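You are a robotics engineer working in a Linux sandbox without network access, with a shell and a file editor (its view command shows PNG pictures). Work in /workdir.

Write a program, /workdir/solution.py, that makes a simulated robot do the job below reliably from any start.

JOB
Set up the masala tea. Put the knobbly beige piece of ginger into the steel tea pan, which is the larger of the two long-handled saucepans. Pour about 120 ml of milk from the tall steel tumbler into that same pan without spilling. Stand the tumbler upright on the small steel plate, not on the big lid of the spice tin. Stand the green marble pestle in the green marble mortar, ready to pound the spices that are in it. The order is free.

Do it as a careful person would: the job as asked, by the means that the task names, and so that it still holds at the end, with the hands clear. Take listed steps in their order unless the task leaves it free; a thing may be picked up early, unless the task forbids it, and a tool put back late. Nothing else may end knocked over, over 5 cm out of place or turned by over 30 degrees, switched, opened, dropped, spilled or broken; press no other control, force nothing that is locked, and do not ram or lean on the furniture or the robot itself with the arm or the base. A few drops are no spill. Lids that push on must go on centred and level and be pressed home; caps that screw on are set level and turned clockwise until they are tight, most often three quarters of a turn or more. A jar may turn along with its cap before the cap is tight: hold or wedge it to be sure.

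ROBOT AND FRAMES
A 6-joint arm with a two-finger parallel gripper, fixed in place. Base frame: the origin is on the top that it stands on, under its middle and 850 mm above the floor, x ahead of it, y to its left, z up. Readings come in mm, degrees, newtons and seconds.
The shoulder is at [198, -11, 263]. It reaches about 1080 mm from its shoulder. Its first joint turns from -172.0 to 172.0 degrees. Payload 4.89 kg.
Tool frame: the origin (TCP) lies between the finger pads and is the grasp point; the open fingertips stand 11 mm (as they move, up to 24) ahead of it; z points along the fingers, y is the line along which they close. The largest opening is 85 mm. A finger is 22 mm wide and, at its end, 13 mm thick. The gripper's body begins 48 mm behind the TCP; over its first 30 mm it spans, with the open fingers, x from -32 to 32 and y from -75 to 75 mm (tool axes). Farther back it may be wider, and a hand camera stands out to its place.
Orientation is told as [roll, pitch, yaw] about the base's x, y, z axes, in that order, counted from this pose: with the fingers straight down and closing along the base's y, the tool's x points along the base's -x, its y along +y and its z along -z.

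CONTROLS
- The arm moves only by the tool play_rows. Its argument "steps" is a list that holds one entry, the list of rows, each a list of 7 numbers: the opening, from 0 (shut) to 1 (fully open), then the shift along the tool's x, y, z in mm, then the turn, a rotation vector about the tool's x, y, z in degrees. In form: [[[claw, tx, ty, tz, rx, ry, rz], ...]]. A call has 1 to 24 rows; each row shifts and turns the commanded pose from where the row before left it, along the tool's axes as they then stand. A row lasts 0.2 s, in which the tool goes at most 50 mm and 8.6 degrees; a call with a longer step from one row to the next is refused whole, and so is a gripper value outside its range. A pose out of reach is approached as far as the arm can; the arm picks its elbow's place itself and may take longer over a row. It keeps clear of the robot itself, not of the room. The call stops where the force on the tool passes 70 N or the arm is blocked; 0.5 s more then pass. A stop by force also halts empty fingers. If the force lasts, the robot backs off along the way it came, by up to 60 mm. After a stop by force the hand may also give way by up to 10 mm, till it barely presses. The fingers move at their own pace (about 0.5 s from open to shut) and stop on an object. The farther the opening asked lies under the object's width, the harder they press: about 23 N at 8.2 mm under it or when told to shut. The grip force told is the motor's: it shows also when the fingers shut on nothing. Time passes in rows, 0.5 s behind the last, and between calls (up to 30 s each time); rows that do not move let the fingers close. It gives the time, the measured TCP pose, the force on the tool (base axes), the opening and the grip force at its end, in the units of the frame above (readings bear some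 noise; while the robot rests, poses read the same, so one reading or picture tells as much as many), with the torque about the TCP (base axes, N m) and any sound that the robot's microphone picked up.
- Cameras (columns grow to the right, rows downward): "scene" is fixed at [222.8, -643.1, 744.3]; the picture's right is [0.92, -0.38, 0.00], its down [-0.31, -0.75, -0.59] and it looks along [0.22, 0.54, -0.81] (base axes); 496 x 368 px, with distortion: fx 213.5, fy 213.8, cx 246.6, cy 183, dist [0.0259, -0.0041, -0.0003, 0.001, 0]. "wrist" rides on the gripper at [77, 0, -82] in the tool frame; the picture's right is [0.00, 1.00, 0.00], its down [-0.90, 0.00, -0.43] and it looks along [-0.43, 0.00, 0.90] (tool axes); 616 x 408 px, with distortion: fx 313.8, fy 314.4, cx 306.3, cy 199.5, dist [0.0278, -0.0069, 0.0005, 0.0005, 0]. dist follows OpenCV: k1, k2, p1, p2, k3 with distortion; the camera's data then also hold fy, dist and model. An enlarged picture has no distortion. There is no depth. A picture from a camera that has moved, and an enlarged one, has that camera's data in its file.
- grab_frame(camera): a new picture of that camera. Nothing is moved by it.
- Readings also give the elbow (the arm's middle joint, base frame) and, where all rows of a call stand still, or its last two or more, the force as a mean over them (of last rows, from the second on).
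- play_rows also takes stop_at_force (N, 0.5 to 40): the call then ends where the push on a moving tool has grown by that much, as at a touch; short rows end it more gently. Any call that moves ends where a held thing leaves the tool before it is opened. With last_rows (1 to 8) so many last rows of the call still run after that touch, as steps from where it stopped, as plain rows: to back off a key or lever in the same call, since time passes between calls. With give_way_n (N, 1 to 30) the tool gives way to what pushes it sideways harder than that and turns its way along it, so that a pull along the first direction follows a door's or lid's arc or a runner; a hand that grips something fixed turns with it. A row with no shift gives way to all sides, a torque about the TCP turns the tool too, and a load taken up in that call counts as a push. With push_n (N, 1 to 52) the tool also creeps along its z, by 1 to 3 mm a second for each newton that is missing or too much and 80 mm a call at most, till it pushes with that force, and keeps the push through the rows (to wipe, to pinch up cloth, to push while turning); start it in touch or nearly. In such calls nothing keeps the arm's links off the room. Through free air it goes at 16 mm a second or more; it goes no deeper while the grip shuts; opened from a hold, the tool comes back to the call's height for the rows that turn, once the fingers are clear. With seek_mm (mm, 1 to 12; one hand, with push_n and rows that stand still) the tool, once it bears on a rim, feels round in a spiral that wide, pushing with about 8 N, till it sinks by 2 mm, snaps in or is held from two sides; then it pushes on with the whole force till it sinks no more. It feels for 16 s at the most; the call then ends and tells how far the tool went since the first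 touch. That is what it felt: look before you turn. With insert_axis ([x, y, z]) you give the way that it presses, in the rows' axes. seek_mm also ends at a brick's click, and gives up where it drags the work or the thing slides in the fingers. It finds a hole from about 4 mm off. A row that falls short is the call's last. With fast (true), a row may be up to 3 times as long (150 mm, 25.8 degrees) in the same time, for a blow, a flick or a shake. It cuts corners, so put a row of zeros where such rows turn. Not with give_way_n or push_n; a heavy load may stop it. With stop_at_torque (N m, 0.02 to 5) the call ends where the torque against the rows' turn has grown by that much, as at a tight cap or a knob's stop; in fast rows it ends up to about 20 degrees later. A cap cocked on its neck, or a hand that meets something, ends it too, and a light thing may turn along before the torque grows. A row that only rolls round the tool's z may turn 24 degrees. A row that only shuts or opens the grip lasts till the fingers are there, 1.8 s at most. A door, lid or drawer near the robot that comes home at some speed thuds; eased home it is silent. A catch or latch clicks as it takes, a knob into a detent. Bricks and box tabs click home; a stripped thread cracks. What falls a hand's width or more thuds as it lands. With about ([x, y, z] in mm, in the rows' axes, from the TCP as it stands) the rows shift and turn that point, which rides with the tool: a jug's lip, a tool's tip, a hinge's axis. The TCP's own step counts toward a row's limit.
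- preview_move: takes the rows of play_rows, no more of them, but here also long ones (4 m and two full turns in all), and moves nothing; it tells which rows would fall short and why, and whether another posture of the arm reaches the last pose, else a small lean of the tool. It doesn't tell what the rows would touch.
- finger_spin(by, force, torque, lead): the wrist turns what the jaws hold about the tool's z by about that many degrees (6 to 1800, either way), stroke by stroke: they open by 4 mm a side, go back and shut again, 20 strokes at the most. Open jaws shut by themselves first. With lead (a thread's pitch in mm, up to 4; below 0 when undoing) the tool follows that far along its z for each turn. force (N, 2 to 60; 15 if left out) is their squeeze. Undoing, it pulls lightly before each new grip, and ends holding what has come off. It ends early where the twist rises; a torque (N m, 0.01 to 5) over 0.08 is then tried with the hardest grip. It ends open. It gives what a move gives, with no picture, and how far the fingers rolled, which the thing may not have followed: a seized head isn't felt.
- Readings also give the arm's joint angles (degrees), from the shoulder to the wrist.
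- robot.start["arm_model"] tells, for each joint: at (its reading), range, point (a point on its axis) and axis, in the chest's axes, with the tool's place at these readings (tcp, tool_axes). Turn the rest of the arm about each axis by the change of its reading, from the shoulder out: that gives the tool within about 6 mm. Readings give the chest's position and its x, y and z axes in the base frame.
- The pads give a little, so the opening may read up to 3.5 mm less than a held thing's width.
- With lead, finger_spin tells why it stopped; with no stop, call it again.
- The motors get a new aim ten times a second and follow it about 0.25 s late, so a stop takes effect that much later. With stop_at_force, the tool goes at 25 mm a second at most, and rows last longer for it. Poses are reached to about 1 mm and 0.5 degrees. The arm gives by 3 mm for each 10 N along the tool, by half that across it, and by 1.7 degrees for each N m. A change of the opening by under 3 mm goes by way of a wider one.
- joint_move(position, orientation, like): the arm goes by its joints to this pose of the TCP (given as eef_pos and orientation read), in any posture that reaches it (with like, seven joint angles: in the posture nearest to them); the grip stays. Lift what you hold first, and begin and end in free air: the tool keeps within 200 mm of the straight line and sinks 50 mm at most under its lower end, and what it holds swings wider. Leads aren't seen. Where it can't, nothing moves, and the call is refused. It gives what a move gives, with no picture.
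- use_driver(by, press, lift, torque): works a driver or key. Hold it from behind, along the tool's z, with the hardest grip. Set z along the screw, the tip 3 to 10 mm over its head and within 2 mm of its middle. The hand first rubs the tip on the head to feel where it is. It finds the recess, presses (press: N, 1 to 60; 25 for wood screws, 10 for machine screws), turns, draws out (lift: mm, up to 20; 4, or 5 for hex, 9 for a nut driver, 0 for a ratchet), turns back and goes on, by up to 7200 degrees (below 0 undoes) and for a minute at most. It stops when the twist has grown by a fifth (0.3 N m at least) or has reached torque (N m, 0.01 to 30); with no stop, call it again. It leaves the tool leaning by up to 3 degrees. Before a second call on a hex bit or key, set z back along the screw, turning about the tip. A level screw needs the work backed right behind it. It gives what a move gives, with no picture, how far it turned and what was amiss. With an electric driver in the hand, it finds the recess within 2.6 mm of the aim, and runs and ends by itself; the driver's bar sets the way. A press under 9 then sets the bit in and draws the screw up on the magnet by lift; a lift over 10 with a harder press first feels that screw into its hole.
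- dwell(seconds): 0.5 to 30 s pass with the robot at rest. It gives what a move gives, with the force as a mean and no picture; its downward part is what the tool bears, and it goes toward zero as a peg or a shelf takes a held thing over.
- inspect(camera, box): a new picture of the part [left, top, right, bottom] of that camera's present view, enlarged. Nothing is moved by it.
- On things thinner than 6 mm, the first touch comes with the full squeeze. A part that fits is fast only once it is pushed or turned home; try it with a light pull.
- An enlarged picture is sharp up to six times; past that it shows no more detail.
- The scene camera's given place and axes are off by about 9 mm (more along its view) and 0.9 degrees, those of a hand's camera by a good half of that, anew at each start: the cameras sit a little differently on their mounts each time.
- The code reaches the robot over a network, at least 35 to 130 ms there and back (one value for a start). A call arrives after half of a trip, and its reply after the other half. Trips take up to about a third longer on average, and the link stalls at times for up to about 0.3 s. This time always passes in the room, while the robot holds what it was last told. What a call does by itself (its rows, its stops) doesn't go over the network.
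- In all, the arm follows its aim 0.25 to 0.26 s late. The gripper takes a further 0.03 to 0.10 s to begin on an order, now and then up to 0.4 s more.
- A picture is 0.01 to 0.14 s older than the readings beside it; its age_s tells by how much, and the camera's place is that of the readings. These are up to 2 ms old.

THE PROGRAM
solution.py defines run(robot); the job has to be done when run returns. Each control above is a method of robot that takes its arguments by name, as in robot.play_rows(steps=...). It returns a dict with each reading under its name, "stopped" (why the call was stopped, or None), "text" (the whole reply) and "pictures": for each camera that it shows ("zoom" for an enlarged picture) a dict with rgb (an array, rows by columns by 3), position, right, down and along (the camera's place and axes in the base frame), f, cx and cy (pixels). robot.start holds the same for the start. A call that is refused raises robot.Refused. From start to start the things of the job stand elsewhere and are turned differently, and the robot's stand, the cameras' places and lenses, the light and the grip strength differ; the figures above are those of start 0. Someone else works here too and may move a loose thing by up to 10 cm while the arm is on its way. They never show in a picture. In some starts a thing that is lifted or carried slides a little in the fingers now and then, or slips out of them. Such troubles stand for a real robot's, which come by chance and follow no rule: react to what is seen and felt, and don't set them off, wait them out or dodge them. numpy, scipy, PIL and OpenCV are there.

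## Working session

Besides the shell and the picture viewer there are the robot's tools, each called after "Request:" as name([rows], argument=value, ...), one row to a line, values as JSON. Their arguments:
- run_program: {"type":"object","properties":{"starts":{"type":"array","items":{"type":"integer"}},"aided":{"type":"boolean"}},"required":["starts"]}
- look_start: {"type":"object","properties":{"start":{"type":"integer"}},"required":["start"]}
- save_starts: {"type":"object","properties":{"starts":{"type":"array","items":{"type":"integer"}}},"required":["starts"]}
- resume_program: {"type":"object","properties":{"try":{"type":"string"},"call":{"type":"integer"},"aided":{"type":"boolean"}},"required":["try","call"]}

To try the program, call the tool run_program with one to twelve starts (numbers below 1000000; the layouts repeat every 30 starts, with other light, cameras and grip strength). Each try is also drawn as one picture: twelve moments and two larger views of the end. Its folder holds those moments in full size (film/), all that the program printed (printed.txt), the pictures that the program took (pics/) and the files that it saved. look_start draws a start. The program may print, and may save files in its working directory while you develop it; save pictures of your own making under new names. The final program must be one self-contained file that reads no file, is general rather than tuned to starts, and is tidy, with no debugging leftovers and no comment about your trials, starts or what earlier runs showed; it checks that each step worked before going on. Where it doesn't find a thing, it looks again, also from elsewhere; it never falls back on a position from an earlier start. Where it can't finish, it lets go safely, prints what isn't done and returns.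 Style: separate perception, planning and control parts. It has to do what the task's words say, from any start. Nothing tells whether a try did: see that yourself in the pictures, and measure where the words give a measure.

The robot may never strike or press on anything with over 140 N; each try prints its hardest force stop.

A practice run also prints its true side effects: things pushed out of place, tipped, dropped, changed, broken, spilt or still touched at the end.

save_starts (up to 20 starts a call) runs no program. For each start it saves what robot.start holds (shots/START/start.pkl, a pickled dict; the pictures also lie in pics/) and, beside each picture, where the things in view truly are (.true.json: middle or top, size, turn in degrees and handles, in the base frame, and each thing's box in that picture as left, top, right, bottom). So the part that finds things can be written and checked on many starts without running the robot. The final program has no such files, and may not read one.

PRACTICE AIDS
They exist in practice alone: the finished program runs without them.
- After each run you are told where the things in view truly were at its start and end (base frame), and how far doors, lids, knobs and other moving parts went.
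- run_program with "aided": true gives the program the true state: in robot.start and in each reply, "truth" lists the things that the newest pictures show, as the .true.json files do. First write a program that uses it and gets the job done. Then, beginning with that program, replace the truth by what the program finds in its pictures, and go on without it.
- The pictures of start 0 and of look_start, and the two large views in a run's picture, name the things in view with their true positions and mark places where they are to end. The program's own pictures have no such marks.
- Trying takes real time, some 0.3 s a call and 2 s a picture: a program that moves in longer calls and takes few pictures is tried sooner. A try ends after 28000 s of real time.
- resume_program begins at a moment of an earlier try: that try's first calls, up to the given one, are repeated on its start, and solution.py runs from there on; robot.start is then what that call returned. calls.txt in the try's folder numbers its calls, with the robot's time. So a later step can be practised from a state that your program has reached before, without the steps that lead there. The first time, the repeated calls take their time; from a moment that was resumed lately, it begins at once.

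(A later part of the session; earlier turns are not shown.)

```bash
cd /workdir; sed -n 331,615p src/p1_see.py
```

```text
    green = marble_green(view)[::stride, ::stride][rows, columns]
    if (green > 0.07).sum() < 30:
        return guesses[0], 1.0
    green = np.clip(green / np.percentile(green[green > 0.07], 75) * 3.0 - 1.05, 0, 1)
    rays = view.rays(np.column_stack([columns, rows]) * stride)
    fits = []
    for start in np.array(starts, float):
        fit = optimize.least_squares(lambda q: pestle_cover(view, rays, model(start + q)) - green,
                                     np.full(len(start), 0.01), max_nfev=25, ftol=1e-4)
        fits.append((2 * fit.cost, tuple(start + fit.x)))
    cost, best = min(fits)
    pestle = model(np.array(best))
    return pestle, cost / max(pestle_cover(view, rays, pestle).sum(), 1.0)


def mortar_outline(view, mortar):
    if mortar is None:
        return np.zeros(view.light.shape, bool)
    return (view.outline(mortar, MORTAR_RADIUS + 2, 22, RIMS["mortar"].height)
            | view.outline(mortar, MORTAR_RADIUS - 10, 0, 22))


def find_loose_pestle(view, mortar):
    """The pestle where it lies or stands on the worktop, and its misfit."""
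    hidden = mortar_outline(view, mortar)
    mask = (marble_green(view) > 0.08) & ~hidden
    found = [(None, 1.0)]
    for pixels in blobs(cv2.morphologyEx(mask.astype(np.uint8), cv2.MORPH_CLOSE, np.ones((3, 3))), 120):
        middle, direction, extent = spread(view.on_level(pixels, PESTLE_RADIUS))
        if extent[0] > 150 or not 12 < extent[1] < 55 or not view.inside(pixels).all():
            continue
        if extent[0] > 55:
            found.append(fit_pestle(view, lambda q: Piece(at_height(q, PESTLE_RADIUS), heading(q[2])),
                                    [(*middle[:2], direction), (*middle[:2], direction + 180)], hidden))
        if found[-1][1] > 0.1 and (mortar is None or apart(middle, mortar) > MORTAR_RADIUS + 40):
            found.append(fit_pestle(view, lambda q: Piece(at_height(q, PESTLE_HALF), UP),
                                    [view.on_level(pixels, 60.0).mean(0)[:2]], hidden))
    return min(found, key=lambda f: f[1])


def outline_contrast(view, image, centres, axes):
    """For each supposed pestle, how much higher the image is on it than just beside it."""
    centres, axes = centres[:, None], axes[:, None]
    ray = unit(centres - view.eye)
    side, facing = unit(np.cross(axes, ray)), (axes * ray).sum(-1, keepdims=True)
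    along, angles = np.linspace(-38, 42, 15)[:, None], np.linspace(-75, 75, 9)[:, None]
    spine, radius = centres + along * axes, np.interp(along, *PESTLE_PROFILE.T)
    across, beyond = side * sind(angles), unit(axes - facing * ray) * cosd(angles)
    knob = centres + 43 * axes + 15 * across + 7.5 * np.sqrt(1 + 3 * facing ** 2) * beyond

    def step(points, outward):
        inner, outer = (view.sample(image, view.project(points + d * outward)) for d in (-2.2, 2.2))
        return (inner - outer).sum(1)

    length = np.sqrt(1 - facing.ravel() ** 2)
    flanks = step(spine + radius * side, side) + step(spine - radius * side, -side)
    contrast = (length * flanks + step(knob, across + beyond)) / (length * 2 * len(along) + 2 * len(angles))
    return contrast * view.sample(image, view.project(spine)).mean(1)


def green_as_mortar(view, mortar):
    """How nearly each pixel is as green as the mortar's top; its inside is duller."""
    rgb = view.colours()[0]
    green = rgb[..., 1] - rgb[..., 0]
    top = np.median(view.sample(green, view.project(circle(mortar, UP, MORTAR_TOP_RADIUS, 24)[0][None])))
    return np.clip(1.2 * green / max(top, 3.0), 0, 1)


def find_pestle_in_mortar(views, mortar):
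    """The pestle head down in the mortar, standing or leaning on the rim, and its misfit."""
    upright = level_grid(mortar[:2] - 15, mortar[:2] + 16, 1.5, MORTAR_FLOOR + PESTLE_HALF + 1).reshape(-1, 3)
    way, tilt, aside = np.reshape(np.meshgrid(np.arange(0, 360, 2), np.arange(21, 55, 3), [-3, 0, 3]), (3, -1, 1))
    rise = np.interp(tilt, *PESTLE_LEANING) - mortar[2]
    offset = RIMS["mortar"].radius - (PESTLE_RADIUS - rise * sind(tilt)) / cosd(tilt)
    toward = heading(way.ravel())
    leaning = mortar + rise * UP + offset * toward + aside * np.cross(UP, toward)
    centres = np.vstack([upright, leaning])
    axes = np.vstack([np.tile(UP, (len(upright), 1)), UP * cosd(tilt) + toward * sind(tilt)])
    contrast = np.mean([outline_contrast(view, green_as_mortar(view, mortar), centres, axes) for view in views], 0)
    best = np.argmax(contrast)
    return Piece(centres[best], axes[best]), 0.024 / max(contrast[best], 0.024)


def find_pods(view, mortar):
    """The compass direction of the cardamom pods in the mortar: the most yellow-green part of its floor."""
    floor = at_height(mortar, MORTAR_FLOOR + 3)
    grid = level_grid(floor[:2] - 22, floor[:2] + 22, 0.5, floor[2])
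    red, green, blue = np.moveaxis(view.sample(view.colours()[0], view.project(grid)), -1, 0)
    lime = (green - blue - 2 * np.maximum(red - green, 0)) * (np.linalg.norm(grid - floor, axis=-1) < 22)
    return bearing(grid[lime >= np.percentile(lime, 95)].mean(0) - floor)


def find_held_tumbler(view, frame):
    """How the tumbler sits in the hand, however it has slid or swung; and the share of its rim that fits."""
    place, axes = frame
    radius, height = RIMS["tumbler"]
    pitch, above, ahead = np.reshape(np.meshgrid(np.arange(48.0, 100.0, 3.0), np.arange(-12.0, 76.0, 1.5),
                                                 np.arange(-2.0, 25.0, 1.5)), (3, -1, 1))
    ups = axes[:, 0] * sind(pitch) - axes[:, 2] * cosd(pitch)
    forwards = np.cross(ups, axes[:, 1])
    centres = place + above * ups + ahead * forwards
    angles = np.arange(0.0, 360.0, 12.0)[:, None]
    outward = forwards[:, None] * cosd(angles) + axes[:, 1] * sind(angles)
    light = cv2.GaussianBlur(view.light, (0, 0), 1.5)
    inner, outer = (view.project(centres[:, None] + r * outward) for r in (radius - 1.2, radius + 1.6))
    steps = np.clip(view.sample(light, inner) - view.sample(light, outer), -0.25, 0.25)
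    scores = (steps * view.inside(outer)).mean(1)
    fits = [fit_rim(view, "tumbler", centres[i], ups[i], reach=3.0, loose=True) for i in np.argsort(-scores)[:4]]
    best = max(fits, key=lambda fit: fit.support)
    axis = unit(axes.T @ best.axis * [1, 0, 1])
    return Hold("tumbler", (axes.T @ (best.centre - place) - height * axis) * [1, 0, 1], axis), best.support


class MilkGauge:
    """The amounts of milk, from all weighings of the empty hand and of the held tumbler."""

    def __init__(self):
        self.empty, self.held, self.full = [], [], None

    def begin_pour(self):
        self.full = np.mean(self.held) if self.full is None else self.full
        self.held = []

    @property
    def left(self):
        return (np.mean(self.held) - np.mean(self.empty) - TUMBLER_WEIGHT) / MILK_N_PER_ML

    @property
    def poured(self):
        return 0.0 if self.full is None else (self.full - np.mean(self.held)) / MILK_N_PER_ML


class Kitchen:
    """What the pictures have shown: the hand camera's calibration, and where the things are."""

    def __init__(self):
        self.mount, self.neutral = np.zeros(6), None
        self.sightings, self.stays = [], dict.fromkeys(RIMS, 0)
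        self.counter = self.burner = self.handle = None
        self.burner_is_sure = False
        self.things = {}

    def place(self, name):
        return self.things[name].centre if name in self.things else None

    def view(self, picture, hand_axes):
        return View(picture, hand_axes, self.mount, self.neutral)

    def stove_point(self, u, v):
        return at_height(self.burner, 0) + self.counter.point(u, v)

    def on_stove(self, point):
        if self.burner is None:
            return False
        offset = point - self.stove_point(*STOVE_MIDDLE)
        return (abs(offset @ self.counter.along) < STOVE_HALF[0] - 5
                and abs(offset @ self.counter.inward) < STOVE_HALF[1] - 10)

    def read_counter(self, views):
        self.neutral = np.median([view.dark_tint() for view in views], axis=0)
        for view in views:
            view.neutral = self.neutral
        self.counter = find_counter(views) or self.counter

    def read_survey(self, views):
        """Finds all things anew from pictures that cover the worktop."""
        if not self.sightings:              # a first pass, to calibrate the camera roughly
            self.read_rims(views)
            self.read_counter(views)
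            self.sightings = []
        self.read_rims(views)
        if "pan" in self.things:
            self.handle = heading(find_handle(views, self.place("pan")))
            if not self.burner_is_sure or apart(self.burner, self.place("pan")) > 130:
                self.burner, self.burner_is_sure = self.place("pan"), False
        self.search(views, "pestle")
        self.search(views, "ginger")

    def read_rims(self, views):
        """Finds each round thing where it was, or else wherever it fits clearly better."""
        known, self.things = self.things, {}
        seen = {}
        for kind in RIMS:
            fits = self.rim_fits(views, kind, known[kind].centre) if kind in known else []
            if evidence(fits) < 1.2:
                rival = self.rim_search(views, kind, self.counter.point(650, self.counter.front + 330), 620)
                fits = rival if evidence(rival) > 1.3 * evidence(fits) else fits
            if fits:
                seen[kind] = fits
                self.things[kind] = Piece(np.median([fit.centre for _, fit in fits], axis=0), UP)
        self.note_rims(seen)
        for view in views:
            view.remount(self.mount)

    def rim_fits(self, views, kind, guess, reach=12.0):
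        fits = [(view, fit_rim(view, kind, guess, reach=reach)) for view in views if view.shows(guess, 8)]
        return [(view, fit) for view, fit in fits if fit.support > 0.55]

    def rim_search(self, views, kind, middle, span):
        """The fits of the best candidate within span of the middle that is none of the other things."""
        step = 2.0
        grid = level_grid(middle[:2] - span, middle[:2] + span, step, RIMS[kind].height)
        allowed = self.counter.holds(grid, -30) & (np.abs(grid[..., :2] - [20, 0]) > [140, 200]).any(-1)
        for other in set(RIMS) & set(self.things) - {kind}:
            if {kind, other} != {"tumbler", "plate"}:
                allowed &= (np.linalg.norm(grid[..., :2] - self.place(other)[:2], axis=-1)
                            > RIMS[other].radius + 0.6 * RIMS[kind].radius)
        candidates = [self.rim_fits(views, kind, place) for place in search_rim(views, kind, grid, step, allowed)]
        return max(candidates, key=evidence, default=[])

    def note_rims(self, seen):
        """Takes in new fits of rims: refines the calibration with them, then sets the places."""
        pixels = {kind: [view.project(fit.centre) for view, fit in fits] for kind, fits in seen.items()}
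        if len(self.sightings) < 36:
            for kind in set(seen) & {"mortar", "pan", "tumbler", "plate"}:
                self.stays[kind] += len(seen[kind]) > 1 or apart(seen[kind][0][1].centre, self.place(kind)) > 6
                self.sightings += [(view, (kind, self.stays[kind]), fit.centre[2], pixel)
                                   for (view, fit), pixel in zip(seen[kind], pixels[kind]) if fit.support > 0.75]
            if self.sightings:
                self.mount = calibrate(self.sightings, self.mount)
        for kind, fits in seen.items():
            places = [view.remount(self.mount).on_level(pixel, fit.centre[2])[0]
                      for (view, fit), pixel in zip(fits, pixels[kind])]
            self.things[kind] = Piece(np.median(places, axis=0), UP)

    def ginger_candidates(self, view):
        """The ginger-like pieces on the worktop or the stove, outside the vessels."""
        hidden = mortar_outline(view, self.place("mortar"))
        for kind in {"tin", "cup", "pan"} & set(self.things):
            hidden |= view.outline(self.place(kind), RIMS[kind].radius + 4,
                                   PAN_FLOOR if kind == "pan" else 0, RIMS[kind].height)
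        found = [piece for floor in (0.0, STOVE_TOP) for piece in find_ginger(view, floor, hidden)
                 if self.on_stove(piece.centre) == (floor > 0)]
        return [piece for piece in found
                if self.counter.holds(piece.centre, -25) and 220 < np.hypot(*piece.centre[:2]) < 1130]

    def pestle_candidate(self, views):
        """The pestle's best fit in these pictures and its misfit: on the worktop, or else in the mortar."""
        mortar = self.place("mortar")
        found = [find_loose_pestle(view, mortar) for view in views]
        if mortar is not None and all(misfit > 0.12 for _, misfit in found):
            free = [view for view, fit in self.rim_fits(views, "mortar", mortar) if fit.support > 0.65]
            found += [find_pestle_in_mortar(free, mortar)] if free else []
        return min(found, key=lambda f: f[1])

    def search(self, views, name):
        """Takes the best candidate in these pictures as the thing's place, if there is one."""
        if name == "pestle":
            pestle, misfit = self.pestle_candidate(views)
            if misfit < 0.25:
                self.things[name] = pestle
        elif name == "ginger":
            found = [piece for view in views for piece in self.ginger_candidates(view)]
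            if found:
                self.things[name] = max(found, key=lambda a: sum(apart(a.centre, b.centre) < 12 for b in found))
        else:
            fits = self.rim_search(views, name, self.place(name), 240)
            if fits:
                self.things[name] = Piece(fits[-1][1].centre, UP)

    def confirm(self, view, name):
        """Whether the picture shows the thing where it is expected; if so, its place is refined."""
        expected = self.things[name]
        if name in RIMS:
            fits = self.rim_fits([view], name, expected.centre, 8.0)
            if fits:
                self.note_rims({name: fits})
                if name == "pan" and not self.burner_is_sure:
                    self.burner, self.burner_is_sure = self.place("pan"), True
            return bool(fits)
        if name == "ginger":
            found = self.ginger_candidates(view)
        else:
            pestle, misfit = self.pestle_candidate([view])
            found = [pestle] if misfit < 0.16 and angle_between(pestle.axis, expected.axis) < 6 else []
        found = [piece for piece in found if np.linalg.norm(piece.centre - expected.centre) < 8]
        if found:
            from_above = angle_between(unit(view.eye - expected.centre), UP) < 12
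            self.things[name] = found[0] if name == "pestle" or from_above else Piece(found[0].centre, expected.axis)
        return bool(found)

    def ginger_is_in_pan(self, view):
        pan = self.place("pan")
        return any(apart(piece.centre, pan) < RIMS["pan"].radius for piece in find_ginger(view, PAN_FLOOR))
```

```bash
cd /workdir; cat src/p2_plan.py
```

```text
# ======================================================================================
# Planning: the arm's kinematics, clearances, routes and grasps
# ======================================================================================

SHOULDER = np.array([60.0, 0.0, 263.0])     # on the first joint's axis
UPPER_ARM, FOREARM, WRIST_SIDE, WRIST_LINK, WRIST_TO_TOOL = 425.0, 392.2, 133.5, 100.0, 242.0
WINDOW_SILL = 125.0                         # how far things on the wall stand out from it
CLUTTER_DEPTH, CLUTTER_TOP = 235.0, 170.0   # the strip along the wall where other things stand
ROOM_TO_GRASP = 3.5                         # with a smaller gap, a thing is shoved into the open first
RAKE_OPENING, RAKE_RUN_UP = 7.0, 16.0
TUMBLER_GRASP = 48.0                        # how far under its rim the tumbler is held
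CARRY_TILT = 28.0                           # a tilt of the tumbler that lets the camera see past it
STAND_BACK = 195.0                          # how far short of the pan the tumbler waits
POUR_LAG = (0.8, 0.014)                     # a brisk pour's tilt beyond the brim-full one, and more for each ml
JOINT_LIMITS = np.array([(-170, 120), (-80, 105), (17, 152), (-55, 255), (12, 168), (-170, 170)])
RIGHTMOST_TURN = -100.0                     # of the first joint, in the poses that the arm works in


def solve_arm(poses):
    """Joint angles of the elbow-up posture (NaN out of reach), and the skeleton's points."""
    axes = pose_axes(poses)
    x, z = axes[..., 0], axes[..., 2]
    wrist = poses[:, :3] - WRIST_TO_TOOL * z - SHOULDER
    with np.errstate(invalid="ignore"):
        pan = bearing(wrist) - np.degrees(np.arcsin(WRIST_SIDE / np.hypot(*wrist[:, :2].T)))
        ahead, side = heading(pan), heading(pan + 90)
        link = unit(np.cross(z, side))
        knuckle = wrist - WRIST_LINK * link
        reach, rise = (knuckle * ahead).sum(1), knuckle[:, 2]
        bend = np.arccos((reach ** 2 + rise ** 2 - UPPER_ARM ** 2 - FOREARM ** 2)
                         / (2 * UPPER_ARM * FOREARM))
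    lean = np.arctan2(reach, rise) - np.arctan2(FOREARM * np.sin(bend),
                                                UPPER_ARM + FOREARM * np.cos(bend))
    nod = np.degrees(lean + bend - np.arctan2((link * ahead).sum(1), link[:, 2])) + 90
    swing = np.degrees(np.arccos((z * side).sum(1)))
    roll = np.degrees(np.arctan2((np.cross(x, link) * z).sum(1), -(link * x).sum(1)))
    joints = np.stack([pan, np.degrees(lean), np.degrees(bend), (nod + 80) % 360 - 80, swing, roll], 1)
    elbow = UPPER_ARM * (ahead * np.sin(lean)[:, None] + UP * np.cos(lean)[:, None])
    return joints, dict(side=side, link=link, wrist=wrist + SHOULDER,
                        knuckle=knuckle + SHOULDER, elbow=elbow + SHOULDER)


def hand_shape(opening, hold=None):
    """Balls (x, y, z, radius) in the tool frame that outline the gripper, its camera and its load."""
    y, tip = opening / 2, fingertip(opening)
    knuckle = 62 + 7 * opening / MAX_OPENING
    balls = []
    for s in (-1, 1):
        balls += [(x, s * (y + t), tip - d, 0) for x in (-11, 0, 11) for t in (0, 13)
                  for d in (0, 12, 25, 37)]
        for x in (-14, 0, 14):
            balls += [(x, s * (y + 22), tip - 42, 1), (x, s * (y + 32), tip - 50, 1),
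                      (x, s * max(knuckle, y + 32), tip - 72, 2), (x, s * knuckle, tip - 98, 2)]
        balls += [(s * 32, t, -48, 2) for t in (-30, 0, 30)]
        balls += [(s * 19, t * (y + 8), tip - 44, 1) for t in (-1, 1)]
    balls += [(0, 0, z, 48) for z in (-97, -130, -165, -200, -240, -260)]
    balls += [(50, 0, -98, 16), (82, 0, -92, 30)]
    if hold is not None and hold.name == "tumbler":
        for t in np.linspace(0, 1, 5):
            ring = circle(hold.foot + t * RIMS["tumbler"].height * hold.axis, hold.axis,
                          TUMBLER_FOOT + t * (RIMS["tumbler"].radius - TUMBLER_FOOT), 12)[0]
            balls += [(*point, 0) for point in ring]
    elif hold is not None:
        steps = np.linspace(14, 87, 6) if hold.name == "pestle" else [0]
        balls += [(*(hold.foot + s * hold.axis), 14) for s in steps]
    return np.array(balls, float)


def between(a, b, count):
    t = np.linspace(0, 1, count)[None, :, None]
    return a[:, None] * (1 - t) + b[:, None] * t


def segment_distance(points, a, b):
    along = (b - a)[:, None]
    offset = points - a[:, None]
    t = np.clip((offset * along).sum(-1) / (along * along).sum(-1), 0, 1)
    return np.linalg.norm(offset - t[..., None] * along, axis=-1)


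def prism_distance(level, vertical):
    """The signed distance to a prism, from those to its outline and to its top."""
    return (np.hypot(np.maximum(level, 0), np.maximum(vertical, 0))
            + np.minimum(np.maximum(level, vertical), 0))


def post(centre, radius, top):
    return lambda p: prism_distance(np.hypot(p[..., 0] - centre[0], p[..., 1] - centre[1]) - radius,
                                    p[..., 2] - top)


def block(centre, yaw, half_length, half_depth, top, corner=14.0):
    def distance(p):
        offset = p - at_height(centre, 0)
        level = prism_distance(np.abs(offset @ heading(yaw)) - half_length + corner,
                               np.abs(offset @ heading(yaw + 90)) - half_depth + corner) - corner
        return prism_distance(level, p[..., 2] - top)
    return distance


def rod(a, b, radius):
    def distance(p):
        t = np.clip((p - a) @ (b - a) / ((b - a) @ (b - a)), 0, 1)
        return np.linalg.norm(p - a - t[..., None] * (b - a), axis=-1) - radius
    return distance


def vessel(rim, inner, outer, floor):
    """A round vessel that narrows toward the worktop."""
    def distance(p):
        r = np.hypot(p[..., 0] - rim[0], p[..., 1] - rim[1])
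        outside = r - outer + 0.45 * np.clip(24 - p[..., 2], 0, 24)
        wall = prism_distance(np.maximum(outside, inner - r), p[..., 2] - rim[2])
        return np.minimum(wall, prism_distance(outside, p[..., 2] - floor))
    return distance


class Room:
    """What the arm has to keep clear of, as signed distance functions by name."""

    def __init__(self, kitchen, without=()):
        solids = {"stand": block((20, 0), 0, 145, 235, 108)}
        counter = kitchen.counter
        if counter is not None:
            solids["wall"] = lambda p: counter.wall - WINDOW_SILL - p @ counter.inward
            solids["clutter"] = lambda p: prism_distance(counter.wall - CLUTTER_DEPTH - p @ counter.inward,
                                                         p[..., 2] - CLUTTER_TOP)
        if kitchen.burner is not None:
            solids["stove"] = block(kitchen.stove_point(*STOVE_MIDDLE), bearing(counter.along) - 2,
                                    *STOVE_HALF, STOVE_TOP + 1)
            solids["burner"] = post(kitchen.burner, 97, PAN_FLOOR - 3)
            for number, knob in enumerate(STOVE_KNOBS):
                solids[f"knob {number}"] = post(kitchen.stove_point(*knob), 26, STOVE_TOP - 3)
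        for name, (centre, axis) in kitchen.things.items():
            if name == "pan":
                solids[name] = vessel(centre, 71, 77, PAN_FLOOR)
                solids["handle"] = rod(at_height(centre + 90 * kitchen.handle, 198),
                                       at_height(centre + 219 * kitchen.handle, 218), 15)
            elif name == "mortar":
                solids[name] = vessel(centre, 36, MORTAR_RADIUS, MORTAR_FLOOR)
            elif name == "pestle":
                solids[name] = rod(centre - 39 * axis, centre + 39 * axis, PESTLE_RADIUS + 1)
            elif name == "ginger":
                solids[name] = post(centre, 15, centre[2] + GINGER_HEIGHT / 2)
            else:
                solids[name] = post(centre, RIMS[name].radius + 2, centre[2] + 1)
        self.solids = {name: solid for name, solid in solids.items() if name not in without}

    def distance(self, points):
        return np.min([solid(points) for solid in self.solids.values()], axis=0)

    def clearance(self, poses, shape):
        """Each pose's least gap to the room; far below zero where the arm cannot take the pose."""
        joints, arm = solve_arm(poses)
        hand = poses[:, None, :3] + np.einsum("nij,mj->nmi", pose_axes(poses), shape[:, :3])
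        side = arm["side"]
        forearm = arm["elbow"] + 7 * side, arm["knuckle"] - 127 * side
        upper_arm = SHOULDER + 138 * side, arm["elbow"] + 138 * side
        links = np.concatenate([between(arm["wrist"], arm["knuckle"] - 15 * arm["link"], 4),
                                between(arm["knuckle"], arm["knuckle"] - 145 * side, 4),
                                between(*forearm, 8)], 1)
        points = np.concatenate([hand, links], 1)
        radii = np.concatenate([shape[:, 3], np.full(links.shape[1], 62.0)])
        gap = (self.distance(points) - radii).min(1)
        base = np.broadcast_to(SHOULDER, side.shape)
        for a, b, radius in ((*forearm, 52), (*upper_arm, 68), (base, upper_arm[0], 75),
                             (base - 200 * UP, base, 85)):
            to_arm = (segment_distance(hand, a, b) - shape[:, 3]).min(1) - radius
            gap = np.minimum(gap, 20 + 2 * to_arm)          # the arm's own shape needs less margin
        with np.errstate(invalid="ignore"):
            possible = ((joints > JOINT_LIMITS[:, 0]) & (joints < JOINT_LIMITS[:, 1])).all(1)
            possible &= (points[..., 2] - radii).min(1) > -2.5
        return np.where(possible, gap, -1e3)


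def straight(a, b):
    """Closely spaced poses along the straight line from a to b."""
    change = b - a
    change[3] = wrap(change[3])
    count = int(max(np.linalg.norm(change[:3]) / 6, np.abs(change[3:]).max() / 3)) + 2
    return a + np.linspace(0, 1, count)[:, None] * change


def sweep(a, b):
    """Poses from a to b round the first joint, with the hand turning the way its wrist allows."""
    def arm_plane(radius, azimuth):
        return azimuth - np.degrees(np.arcsin(np.minimum(WRIST_SIDE / radius, 1)))

    def polar(pose):
        radius, azimuth = apart(pose, SHOULDER), bearing(pose[:3] - SHOULDER)
        return np.array([radius, azimuth, pose[2],
                         wrap(pose[3] - 180 - arm_plane(radius, azimuth)), pose[4]])

    p, q = polar(a), polar(b)
    count = int(max(np.linalg.norm(b[:3] - a[:3]) / 12, np.abs(q - p)[3:].max() / 3)) + 2
    share = np.linspace(0, 1, count)
    radius, azimuth, z, yaw, pitch = (p + share[:, None] * (q - p)).T
    place = SHOULDER + radius[:, None] * heading(azimuth)
    poses = np.column_stack([place[:, :2], z, yaw + 180 + arm_plane(radius, azimuth), pitch])
    if (np.abs(solve_arm(poses)[0][:, 4] - 90) > 68).any():     # dip the fingers under the wrist's axis
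        poses[:, 4] -= np.maximum(pitch - 66, 0) * np.minimum(5 * np.minimum(share, 1 - share), 1)
    return poses


def plain_routes(a, b):
    """Ways from a to b, the lowest first: across; up, across and down; or round through open space."""
    heights = [z for z in (130, 170, 210, 250, 290, 330, 380) if z > min(a[2], b[2])]
    for z in [0] + heights:
        rise, sink = (make_pose(at_height(p, max(p[2], z)), *p[3:]) for p in (a, b))
        yield np.vstack([straight(a, rise)[:-1], sweep(rise, sink), straight(sink, b)[1:]])
    across = sweep(a, b)
    for middle in across[[len(across) // 2, -1, 0]]:
        radius = np.clip(apart(middle, SHOULDER), 480, 620)
        for z in (250, 330, 400):
            via = make_pose(at_height(SHOULDER + radius * heading(bearing(middle[:3] - SHOULDER)), z), *middle[3:])
            yield np.vstack([sweep(a, via), sweep(via, b)[1:]])


def sidestep_routes(a, b):
    """Ways that begin or end with a level step, to get out from under something or in under it."""
    for direction in heading(np.arange(0.0, 360.0, 60.0)):
        out, into = shifted(a, 90 * direction), shifted(b, 90 * direction)
        for route in plain_routes(out, b):
            yield np.vstack([straight(a, out)[:-1], route])
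        for route in plain_routes(a, into):
            yield np.vstack([route, straight(into, b)[1:]])


def plan_route(room, a, b, shape, routes=plain_routes, margin=30.0):
    """The first way from a to b that keeps the margin, else the clearest if it will do, else None."""
    wanted = min(room.clearance(np.array([a, b]), shape).min() - 1, margin)
    best, best_gap = None, max(min(wanted, wanted / 2), -50)
    for route in routes(a, b):
        if not (np.abs(np.diff(solve_arm(route)[0], axis=0)) < 40).all():
            continue
        gap = room.clearance(route, shape).min()
        if gap >= max(wanted, -50):
            return route
        if gap > best_gap:
            best, best_gap = route, gap
    return best


def ways_to(room, start, paths, shape):
    """Each of the paths whose beginning can be reached, with the route there."""
    for routes, count in ((plain_routes, 20), (sidestep_routes, 4)):
        for path in paths[:count]:
            route = plan_route(room, start, path[0], shape, routes)
            if route is not None:
                yield path, route


def rank(room, options, shape, least_gap=1.0):
    """The clear paths among the (penalty, path of poses) options, the best first.

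    Besides its penalty, an option pays for tight gaps, a stretched elbow and a strained wrist.
    """
    if not options:
        return []
    paths = np.array([path for _, path in options])
    poses = paths.reshape(-1, 5)
    gaps = np.concatenate([room.clearance(part, shape) for part in np.array_split(poses, len(poses) // 400 + 1)])
    gaps = gaps.reshape(len(paths), -1).min(1)
    joints = np.nan_to_num(solve_arm(poses)[0]).reshape(len(paths), -1, 6)
    strain = np.maximum(35 - joints[..., 2], 0) + 0.6 * np.maximum(np.abs(joints[..., 4] - 90) - 45, 0)
    costs = np.array([penalty for penalty, _ in options]) + strain.max(1) + 300 / (np.maximum(gaps, 0) + 3)
    clear = (gaps > least_gap) & (np.ptp(joints[..., 5], axis=1) < 150) & (joints[..., 0].min(1) > RIGHTMOST_TURN)
    clear &= ((joints > JOINT_LIMITS[:, 0] + 3) & (joints < JOINT_LIMITS[:, 1] - 3)).all((1, 2))
    return [paths[index] for index in np.argsort(costs) if clear[index]]


def view_pose(target, distance, yaw, slant, lift=0.0):
    """The pose whose camera sees the target along a ray slanted from straight down toward yaw.

    The target shows lift degrees above the picture's middle.
    """
    eye = target - distance * (heading(yaw) * sind(slant) - UP * cosd(slant))
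    return pose_with(CAMERA_IN_HAND, eye, yaw, slant - lift + CAMERA_TILT)


def view_options(room, target, distance, yaw, slant=0.0, hold=None, firm=False, earlier=()):
    """Poses that give a free view of the target, near the wished one and unlike earlier ones."""
    lift = 0.0 if hold is None else 25.0
    slants = slant + np.array([0, 15, -15, 30, -30, 45])
    if hold is not None and hold.name == "tumbler":
        slants = [upright_pitch(hold) - CARRY_TILT + lift - CAMERA_TILT]
    options = []
    for swing in np.arange(-180.0, 180.0, 20.0):
        for candidate in slants:
            pose = view_pose(target, distance, yaw + swing, candidate, lift)
            eye = pose[:3] + pose_axes(pose) @ CAMERA_IN_HAND
            gap = room.distance(target + np.linspace(0.2, 1, 12)[:, None] * (eye - target)).min()
            options.append((0.6 * abs(candidate - slant) + (0.3 if firm else 0.04) * abs(swing)
                            + 2.0 * max(20 - gap, 0)
                            + sum(40 * (angle_between(unit(eye - target), unit(other - target)) < 20)
                                  for other in earlier), [pose]))
    return options


def approach(pose, distance):
    """The straight way in along the fingers."""
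    return [backed_off(pose, d) for d in np.linspace(distance, 0, 5)]


def descent(pose, height):
    return [shifted(pose, h * UP) for h in np.linspace(height, 0, 5)]


def along_worktop(way_in, way):
    """The way in, a level stretch by way, and the same way out."""
    return [*way_in, *(shifted(way_in[-1], share * way) for share in np.linspace(0.2, 1, 5)), shifted(way_in[0], way)]


def low_grasp(point, floor, yaw, pitch, width):
    """The pose with its pads round a low point and the fingertips' corners about at the floor."""
    z = floor + fingertip(width) * cosd(pitch) + 11 * abs(sind(pitch))
    x = -8 * sind(pitch)
    return pose_with(np.array([x, 0, (z + x * sind(pitch) - point[2]) / cosd(pitch)]), point, yaw, pitch)


def ginger_grasps(ginger, firm=False):
    """Firm from straight above and across the piece. Unless firm, also by its ends or with the pads' corners."""
    floor = ginger.centre[2] - GINGER_HEIGHT / 2
    options = []
    for swing, pitch in product(np.arange(0.0, 360.0, 15.0), (0, 8, -8, 16, -16, 24, -24)):
        weak = abs(pitch) > 8 or abs(sind(swing)) > 0.3
        if not (weak and firm):
            pose = low_grasp(ginger.centre, floor + 0.3, bearing(ginger.axis) + swing, pitch, 20)
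            options.append((100 * weak + 1.2 * abs(pitch) + 12 * abs(sind(2 * swing)) + 20 * abs(sind(swing)),
                            approach(pose, 70)))
    return options


def ginger_rakes(ginger, way):
    """Down beyond the piece, along the worktop so as to push it by way, and up again."""
    floor = ginger.centre[2] - GINGER_HEIGHT / 2
    options = []
    for flip, pitch in ((180, 22), (180, 30), (180, 38), (0, -22), (0, -30), (0, -38)):
        behind = low_grasp(ginger.centre - 36 * unit(way), floor + 2.0, bearing(way) + flip, pitch, RAKE_OPENING)
        options.append((0.3 * abs(pitch), along_worktop(descent(behind, 70), way + RAKE_RUN_UP * unit(way))))
    return options


def ginger_releases(pan, hold):
    """Down into the pan, as deep as the knuckles allow."""
    return [(0.8 * drop + 0.1 * abs(ahead),
             descent(pose_with(hold.foot, at_height(pan + ahead * heading(yaw), PAN_FLOOR + 8 + drop), yaw, pitch),
                     150 - drop))
            for yaw in np.arange(0.0, 360.0, 15.0) for pitch in (15, 25, 35)
            for ahead in (0, 15, 30) for drop in (8, 16, 24, 36)]


def tumbler_grasps(rim):
    """From the side, above the milk's weight, yet with room for the tumbler to slide in the fingers."""
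    point = rim.centre - TUMBLER_GRASP * UP
    return [(2 * (80 - pitch), approach(make_pose(point - 5 * heading(yaw), yaw, pitch), distance))
            for yaw in np.arange(0.0, 360.0, 6.0) for pitch, distance in ((80, 100), (75, 90), (70, 80))]


def pestle_grasps(pestle, firm=True):
    """On the shaft and leaning over the knob, so that the hand can then hold the pestle on end.

    Unless firm, also steeper and by the knob alone, about which it would swing if lifted.
    """
    rise = np.degrees(np.arcsin(np.clip(pestle.axis[2], -1, 1)))
    places, leans = (14, 22, 28, 34), (28, 35, 42, 50, 58)
    if not firm:
        places, leans = (*places, 38, 42), (*leans, 21, 14, 7, 0)
    options = []
    for yaw in np.arange(0.0, 360.0, 15.0) if rise > 80 else [bearing(-pestle.axis)]:
        for along, lean in product(places, leans):
            point = pestle.centre + along * pestle.axis
            pose = (low_grasp(point, 2.0, yaw, lean - rise, 30) if point[2] < 20
                    else pose_with(np.array([0, 0, 12.0]), point, yaw, lean - rise))
            penalty = (1.2 * abs(along - 22) + 0.7 * abs(lean - 42)) * (1.0 if firm else 0.2)
            options += [(penalty, approach(pose, 75)), (penalty + 3, descent(pose, 75))]
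    return options


def plan_shove(room, counter, name, thing, shape, rake):
    """Clear paths that rake a thing, or drag it in any grasp, past all else to where a firm grasp has room."""
    if name == "ginger":
        grasps, direction = ginger_grasps, bearing(SHOULDER - thing.centre)
        body, distances = thing.centre[None], (100, 70, 140, 45, 180)
    else:
        grasps, direction = pestle_grasps, bearing(thing.axis)
        body, distances = at_height(thing.centre, 30) + np.outer([-42, -21, 0, 21, 42], thing.axis), (65, 45, 100, 140)
    least = min(room.distance(body).min() - 1.5, 18)
    ways = [distance * heading(direction + swing) for distance in distances for swing in (0, 15, -15, 30, -30, 45, -45)]
    ways = [way for way in ways if counter.holds(body + way, 28).all() and room.distance(body + way).min() > 21
            and room.distance(np.linspace(body, body + way, 12)).min() > least]
    holds = [] if rake else [option for option in grasps(thing, False) if rank(room, [option], shape)]
    for gap, way in product((6.0, 1.0), ways):
        shoves = ginger_rakes(thing, way) if rake else [(penalty, along_worktop(path, way)) for penalty, path in holds]
        paths = rank(room, shoves, shape, gap)
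        if paths and all(rank(room, grasps(Piece(thing.centre + share * way, thing.axis), True), shape, 6.0)
                         for share in (0.85, 1.15)):
            return paths
    return []


def upright_pitch(hold):
    """The hand's pitch at which the held thing is upright."""
    return np.degrees(np.arctan2(hold.axis[0], -hold.axis[2]))


def standing(hold, foot, yaw):
    """The pose in which the held thing stands upright with its foot at that point."""
    return pose_with(hold.foot, foot, yaw, upright_pitch(hold))


def stand_options(hold, foot, height):
    """Straight down onto the foot's place, then out along the fingers."""
    poses = [standing(hold, foot + 6 * UP, yaw) for yaw in np.arange(0.0, 360.0, 6.0)]
    return [(0.0, descent(pose, height - 6) + approach(pose, 100)[-2::-1]) for pose in poses]


def bed_options(hold, mortar, pods):
    """As onto the mortar's floor, but beginning above the far side of its top.

    Best with the fingers' closing line across the direction of the pods, so that strokes along it pass them by.
    """
    options = []
    for _, path in stand_options(hold, at_height(mortar, MORTAR_FLOOR), 55):
        yaw = path[0][3]
        over_top = standing(hold, mortar - MORTAR_TOP_RADIUS * heading(yaw) + 20 * UP, yaw)
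        options.append((25 * abs(sind(yaw - pods)), [over_top, *path]))
    return options


def milk_held(tilt):
    """The millilitres that the tumbler can hold at this tilt."""
    bottom, lip, depth = TUMBLER_INSIDE
    z = (np.arange(200) + 0.5) / 200 * depth
    radius = bottom + (lip - bottom) * z / depth
    shore = np.clip((lip - (depth - z) * cosd(tilt) / sind(tilt)) / radius, -1, 1)
    return (radius ** 2 * (np.arccos(shore) - shore * np.sqrt(1 - shore ** 2))).mean() * depth / 1000


def tilt_holding(millilitres):
    tilts = np.arange(100.0, 4.0, -1.0)
    return float(np.interp(millilitres, [milk_held(tilt) for tilt in tilts], tilts))


def pouring_tilt(held, wanted):
    """The tilt at which a brisk pour lets out the wanted part of the millilitres held."""
    return tilt_holding(held - wanted) + POUR_LAG[0] + POUR_LAG[1] * wanted


def tumbler_slide(hold):
    """How far the tumbler has slid up in the fingers."""
    return hold.foot @ hold.axis + RIMS["tumbler"].height - TUMBLER_GRASP


def lip_of(hold):
    """The point in the hand where the milk leaves the tumbler."""
    radius, height = RIMS["tumbler"]
    return hold.foot + height * hold.axis + (radius - 1) * np.cross(hold.axis, [0, 1, 0])


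def pour_pose(hold, spot, yaw, tilt):
    """The pose at this tilt with the lip over the spot, and the tumbler's foot above the pan's rim."""
    rise = 14 + (RIMS["tumbler"].height + 10) * cosd(min(tilt + 5, 90)) + 1.7 * max(40 - tilt, 0)
    return pose_with(lip_of(hold), spot + rise * UP, yaw, upright_pitch(hold) - tilt)


def pour_options(hold, pan, tilt):
    """Pours from any side, beginning far enough back to see the pan.

    Best with the lip past the pan's middle, so that drips fall inside.
    """
    options = []
    for yaw in np.arange(0.0, 360.0, 6.0):
        back = pour_pose(hold, pan - STAND_BACK * heading(yaw), yaw, CARRY_TILT)
        for ahead in (18, 9, 0, -10, -20):
            pour = [pour_pose(hold, pan + ahead * heading(yaw), yaw, t) for t in np.linspace(CARRY_TILT, tilt, 4)]
            options.append((0.6 * (18 - ahead), [*np.linspace(back, pour[0], 4)[:-1], *pour]))
    return options


def pour_spot(path, pan):
    """The point, level with the pan's rim, over which one of those pours keeps the lip."""
    return pan + at_height(path[3] - path[0], 0) - STAND_BACK * heading(path[0, 3])
```

```bash
cd /workdir; sed -n 1,270p src/p4_job.py
```

```text
# ======================================================================================
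# The job
# ======================================================================================

Grip = namedtuple("Grip", "grasps opening least most release")  # widths: to enter, when held, to let go
GRIPS = {
    "ginger": Grip(ginger_grasps, 46.0, 10.0, 31.0, 36.0),
    "tumbler": Grip(tumbler_grasps, MAX_OPENING, 60.0, 80.0, MAX_OPENING),
    "pestle": Grip(pestle_grasps, 39.0, 22.0, 35.0, 44.0),
}
MILK_ENOUGH = MILK_ML - 7.0
MOST_SLIDE = 20.0                       # of the tumbler in the fingers, before it is taken anew
POURING_SLIDE, POURING_SWING = 12.0, 5.0    # the same before a pour
RUBBING_FORCE, RUBBING_LIMIT = 1.5, 3.5     # light enough not to bruise the spices
RUBBING_LINES = ((6, 0.0), (3, 0.1), (7, 0.2), (0, 0.3), (5, 0.5), (2, 1.0), (4, 20.0))     # offset, height allowed
ON_THE_FLOOR = MORTAR_FLOOR + 0.6
SURVEY_VIEWS = (                            # where on the worktop; the camera's distance, yaw and slant
    (510, 350, 560, 180, 0), (490, 120, 525, 180, 0), (560, 90, 560, 90, 0),
    (900, 300, 560, 180, -18), (890, 270, 580, 35, 22))
SURVEY_SHIFTS = (0.0, 20.0, -20.0, 40.0, 10.0, -10.0, 30.0)     # one for each attempt at a step


class Trouble(Exception):
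    """A step cannot go on as planned."""


class NoWay(Trouble):
    """The arm has no clear way to where it is to go."""


class Cook:
    """Does the steps of the job, and checks each of them."""

    def __init__(self, robot):
        self.arm, self.kitchen, self.milk = Arm(robot), Kitchen(), MilkGauge()
        self.troubles = Trouble, robot.Refused, ValueError
        self.hold = self.taken_from = None
        self.bumps = []

    # ---------------------------------------------------------------- moving

    def room(self, *without):
        return Room(self.kitchen, without)

    def go(self, paths):
        """Travels to the beginning of the first of these paths that can be reached, and gives it."""
        shape = hand_shape(max(self.arm.width, self.arm.opening), self.hold)
        for path, route in ways_to(self.room(), self.arm.pose, paths, shape):
            if self.arm.reaches(np.vstack([route, path])):
                arrived = self.arm.follow(route, step=40.0 if self.hold is None else 26.0)
                self.check_grip()
                if not arrived:
                    raise Trouble("the arm was stopped on its way")
                return path
        raise NoWay("there is no clear way")

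    def move(self, pose, step=16.0, **options):
        arrived = self.arm.line(pose, step, **options)
        self.check_grip()
        if not arrived:
            raise Trouble("the hand was stopped")

    def touch_down(self, lowest, step=0.7):
        """Lowers the held thing till it touches, and gives the height of its foot; None if it never does."""
        pose = self.arm.pose
        drops = np.arange(0.0, self.foot()[2] - lowest, step) + step
        touched = not self.arm.play([shifted(pose, -drop * UP) for drop in drops], stop_at_force=2.0)
        self.check_grip()
        return self.foot()[2] if touched else None

    def foot(self):
        place, axes = self.arm.frame
        return place + axes @ self.hold.foot

    # ---------------------------------------------------------------- looking

    def view(self):
        self.arm.rest()
        self.check_grip()
        return self.kitchen.view(self.arm.picture(), self.arm.frame[1])

    def snap(self):
        """A picture at rest. A held tumbler has to show in it, not far from where it was gripped."""
        view = self.view()
        if self.hold is not None and self.hold.name == "tumbler":
            if not self.track_tumbler(view) or abs(tumbler_slide(self.hold)) > MOST_SLIDE:
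                raise Trouble("the tumbler has slid in the fingers")
        return view

    def look(self, target, distance, yaw=None, slant=0.0, subject=None, earlier=()):
        """A picture of the target, from the wished side or else from the nearest one that will do."""
        options = view_options(self.room(subject), target, distance, self.arm.pose[3] if yaw is None else yaw,
                               slant, self.hold, yaw is not None, [view.eye for view in earlier])
        self.go(rank(self.room(), options, hand_shape(self.arm.width, self.hold)))
        return self.snap()

    def find_worktop(self):
        """Looks down in one direction after another, till the worktop's front edge is seen."""
        views = []
        for direction in (-30.0, -50.0, -15.0, -70.0):
            target = at_height(SHOULDER, 0) + 480 * heading(direction)
            views += [self.look(target, 600, direction + side) for side in (180, 90)]
            self.kitchen.read_counter(views)
            if self.kitchen.counter is not None:
                return
        raise Trouble("the worktop is not seen")

    def survey(self, aside):
        """Looks over the worktop from several sides, and finds all things anew."""
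        kitchen = self.kitchen
        self.open_hand()
        if kitchen.counter is None:
            self.find_worktop()
        counter, views = kitchen.counter, []
        for along, inward, distance, yaw, slant in SURVEY_VIEWS:
            with suppress(NoWay):
                views.append(self.look(counter.point(along + aside, counter.front + inward), distance,
                                       bearing(counter.along) + yaw + aside, slant))
        if len(views) < 3:
            raise Trouble("the worktop cannot be looked over")
        kitchen.read_survey(views)

    def locate(self, name):
        """Sees the thing from near by, following it up if it is not where it was."""
        kitchen, views = self.kitchen, []
        if name not in kitchen.things:
            raise Trouble(f"the {name} is not seen")
        near = 240.0 if self.hold is None else 290.0
        for distance in (near, near + 130, near, near + 130, near):
            views.append(self.look(kitchen.place(name), distance, subject=name, earlier=views))
            if distance == near and kitchen.confirm(views[-1], name):
                return views[-1]
            kitchen.search(views[-2:], name)
        raise Trouble(f"the {name} is not seen")

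    def arrive(self, name, plan, loads=None):
        """Goes to the beginning of a planned path, and gives the path once the thing is seen at its end.

        Paths on which the hand has touched something come last. If loads is a list, a weighing is added to it.
        """
        def bumped(path):
            return sum(np.abs(path - bump).max(1).min() < 4 for bump in self.bumps)

        for _ in range(4):
            planned = self.kitchen.place(name)
            path = self.go(sorted(plan(), key=bumped))
            if loads is not None:
                loads.append(self.arm.weigh())
            view = self.snap()
            if self.kitchen.confirm(view, name):
                return shifted(path, self.kitchen.place(name) - planned)
            self.kitchen.search([view], name)
            self.locate(name)
        raise Trouble(f"the {name} is not where it was")

    # ---------------------------------------------------------------- holding

    def check_grip(self):
        if self.hold is not None and not GRIPS[self.hold.name].least < self.arm.width < GRIPS[self.hold.name].most:
            name, self.hold = self.hold.name, None
            raise Trouble(f"the {name} is not in the hand")

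    def track_tumbler(self, view):
        """Takes from the picture how the tumbler sits in the fingers now; False if it does not show that."""
        hold, support = find_held_tumbler(view, self.arm.frame)
        if support > 0.6:
            self.hold = hold
        return support > 0.6

    def open_hand(self, opening=MAX_OPENING):
        if abs(self.arm.opening - opening) > 0.5:
            self.arm.grip(opening)

    def reach_in(self, first, last):
        """Goes the last stretch toward a thing, and back again if the hand touches anything."""
        self.move(first)
        if not self.arm.line(last, 5.0, stop_at_force=5.0):
            self.bumps.append(last)
            self.arm.line(first)
            raise Trouble("the hand touched something on its way in")
        self.arm.settle(last)

    def shove_free(self, name):
        """If no firm grasp has room, first brings the thing along the worktop to where one has."""
        kitchen, grip = self.kitchen, GRIPS[name]
        shape = hand_shape(grip.opening)

        def plan(rake):
            return plan_shove(self.room(name), kitchen.counter, name, kitchen.things[name], shape, rake)

        if kitchen.place(name)[2] > 20 or rank(self.room(name), grip.grasps(kitchen.things[name], True), shape,
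                                               ROOM_TO_GRASP):
            return
        rake = name == "ginger" and bool(plan(True))
        if not plan(rake):
            return
        first, down, end = self.arrive(name, lambda: plan(rake))[[0, 4, -2]]
        if rake:
            self.open_hand(RAKE_OPENING)
        self.reach_in(first, down)
        if not rake:
            self.arm.grip(grip.least, gently=True)
        self.arm.line(shifted(end, UP), 5.0, stop_at_force=12.0)
        if not rake:
            self.arm.grip(grip.opening, gently=True)
        way = at_height(self.arm.pose - down, 0)
        self.move(shifted(first, way), 8.0)
        self.open_hand(grip.opening)
        centre, axis = kitchen.things[name]
        kitchen.things[name] = Piece(centre + way - rake * RAKE_RUN_UP * unit(way), axis)
        self.locate(name)

    def take(self, name, loads=None):
        """Grasps the thing and lifts it clear."""
        kitchen, grip = self.kitchen, GRIPS[name]
        if self.hold is not None:
            raise Trouble("the hand is not free")
        self.locate(name)
        self.open_hand(grip.opening)
        if name != "tumbler":
            self.shove_free(name)
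        shape = hand_shape(grip.opening)
        path = self.arrive(name, lambda: rank(self.room(name), grip.grasps(kitchen.things[name]), shape), loads)
        self.reach_in(path[0], path[-1])
        centre, axis = kitchen.things.pop(name)
        place, axes = self.arm.frame
        foot = centre - {"tumbler": RIMS["tumbler"].height, "pestle": PESTLE_HALF, "ginger": 0.0}[name] * axis
        self.arm.grip(grip.least, gently=True)
        self.arm.grip(0.0)
        self.hold, self.taken_from = Hold(name, axes.T @ (foot - place), axes.T @ axis), (foot, path)
        self.check_grip()
        self.move(shifted(path[-1], 40 * UP) if name == "tumbler" else path[0], 8.0)

    def let_go(self, way_out):
        """Opens gradually and backs out."""
        name, self.hold = self.hold.name, None
        self.arm.grip(GRIPS[name].release, gently=True)
        self.move(way_out, 10.0)

    def stand_tumbler(self, foot):
        """Stands the held tumbler with its foot at that point, unless it touches at another height."""
        path = self.go(rank(self.room(), stand_options(self.hold, foot, 45), hand_shape(MAX_OPENING)))
        above, below = (5, 8) if self.track_tumbler(self.view()) else (20, 40)
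        self.move(standing(self.hold, foot + (above + 11) * UP, path[0, 3]), 8.0, stop_at_force=3.0)
        height = self.touch_down(foot[2] - below, 1.1)
        if height is None or height > foot[2] + above:
            self.move(path[0])
            return False
        self.let_go(backed_off(self.arm.pose, 100))
        self.kitchen.things["tumbler"] = Piece(foot + RIMS["tumbler"].height * UP, UP)
        return True

    def put_back(self):
        """Puts a held thing down where it was taken from."""
        if self.hold is None:
            return
        foot, path = self.taken_from
        if self.hold.name == "tumbler":
            if not self.stand_tumbler(foot):
                raise Trouble("the tumbler's place is not free")
        else:
            self.go([path])
            self.arm.line(path[-1], 4.0, stop_at_force=3.0)
            self.let_go(path[0])

    def recover(self):
        """After a trouble: sets down what is still held, and lifts the hand out of the way."""
        for step in (self.take_stock, self.put_back, self.set_down_here, self.withdraw):
            with suppress(*self.troubles):
```

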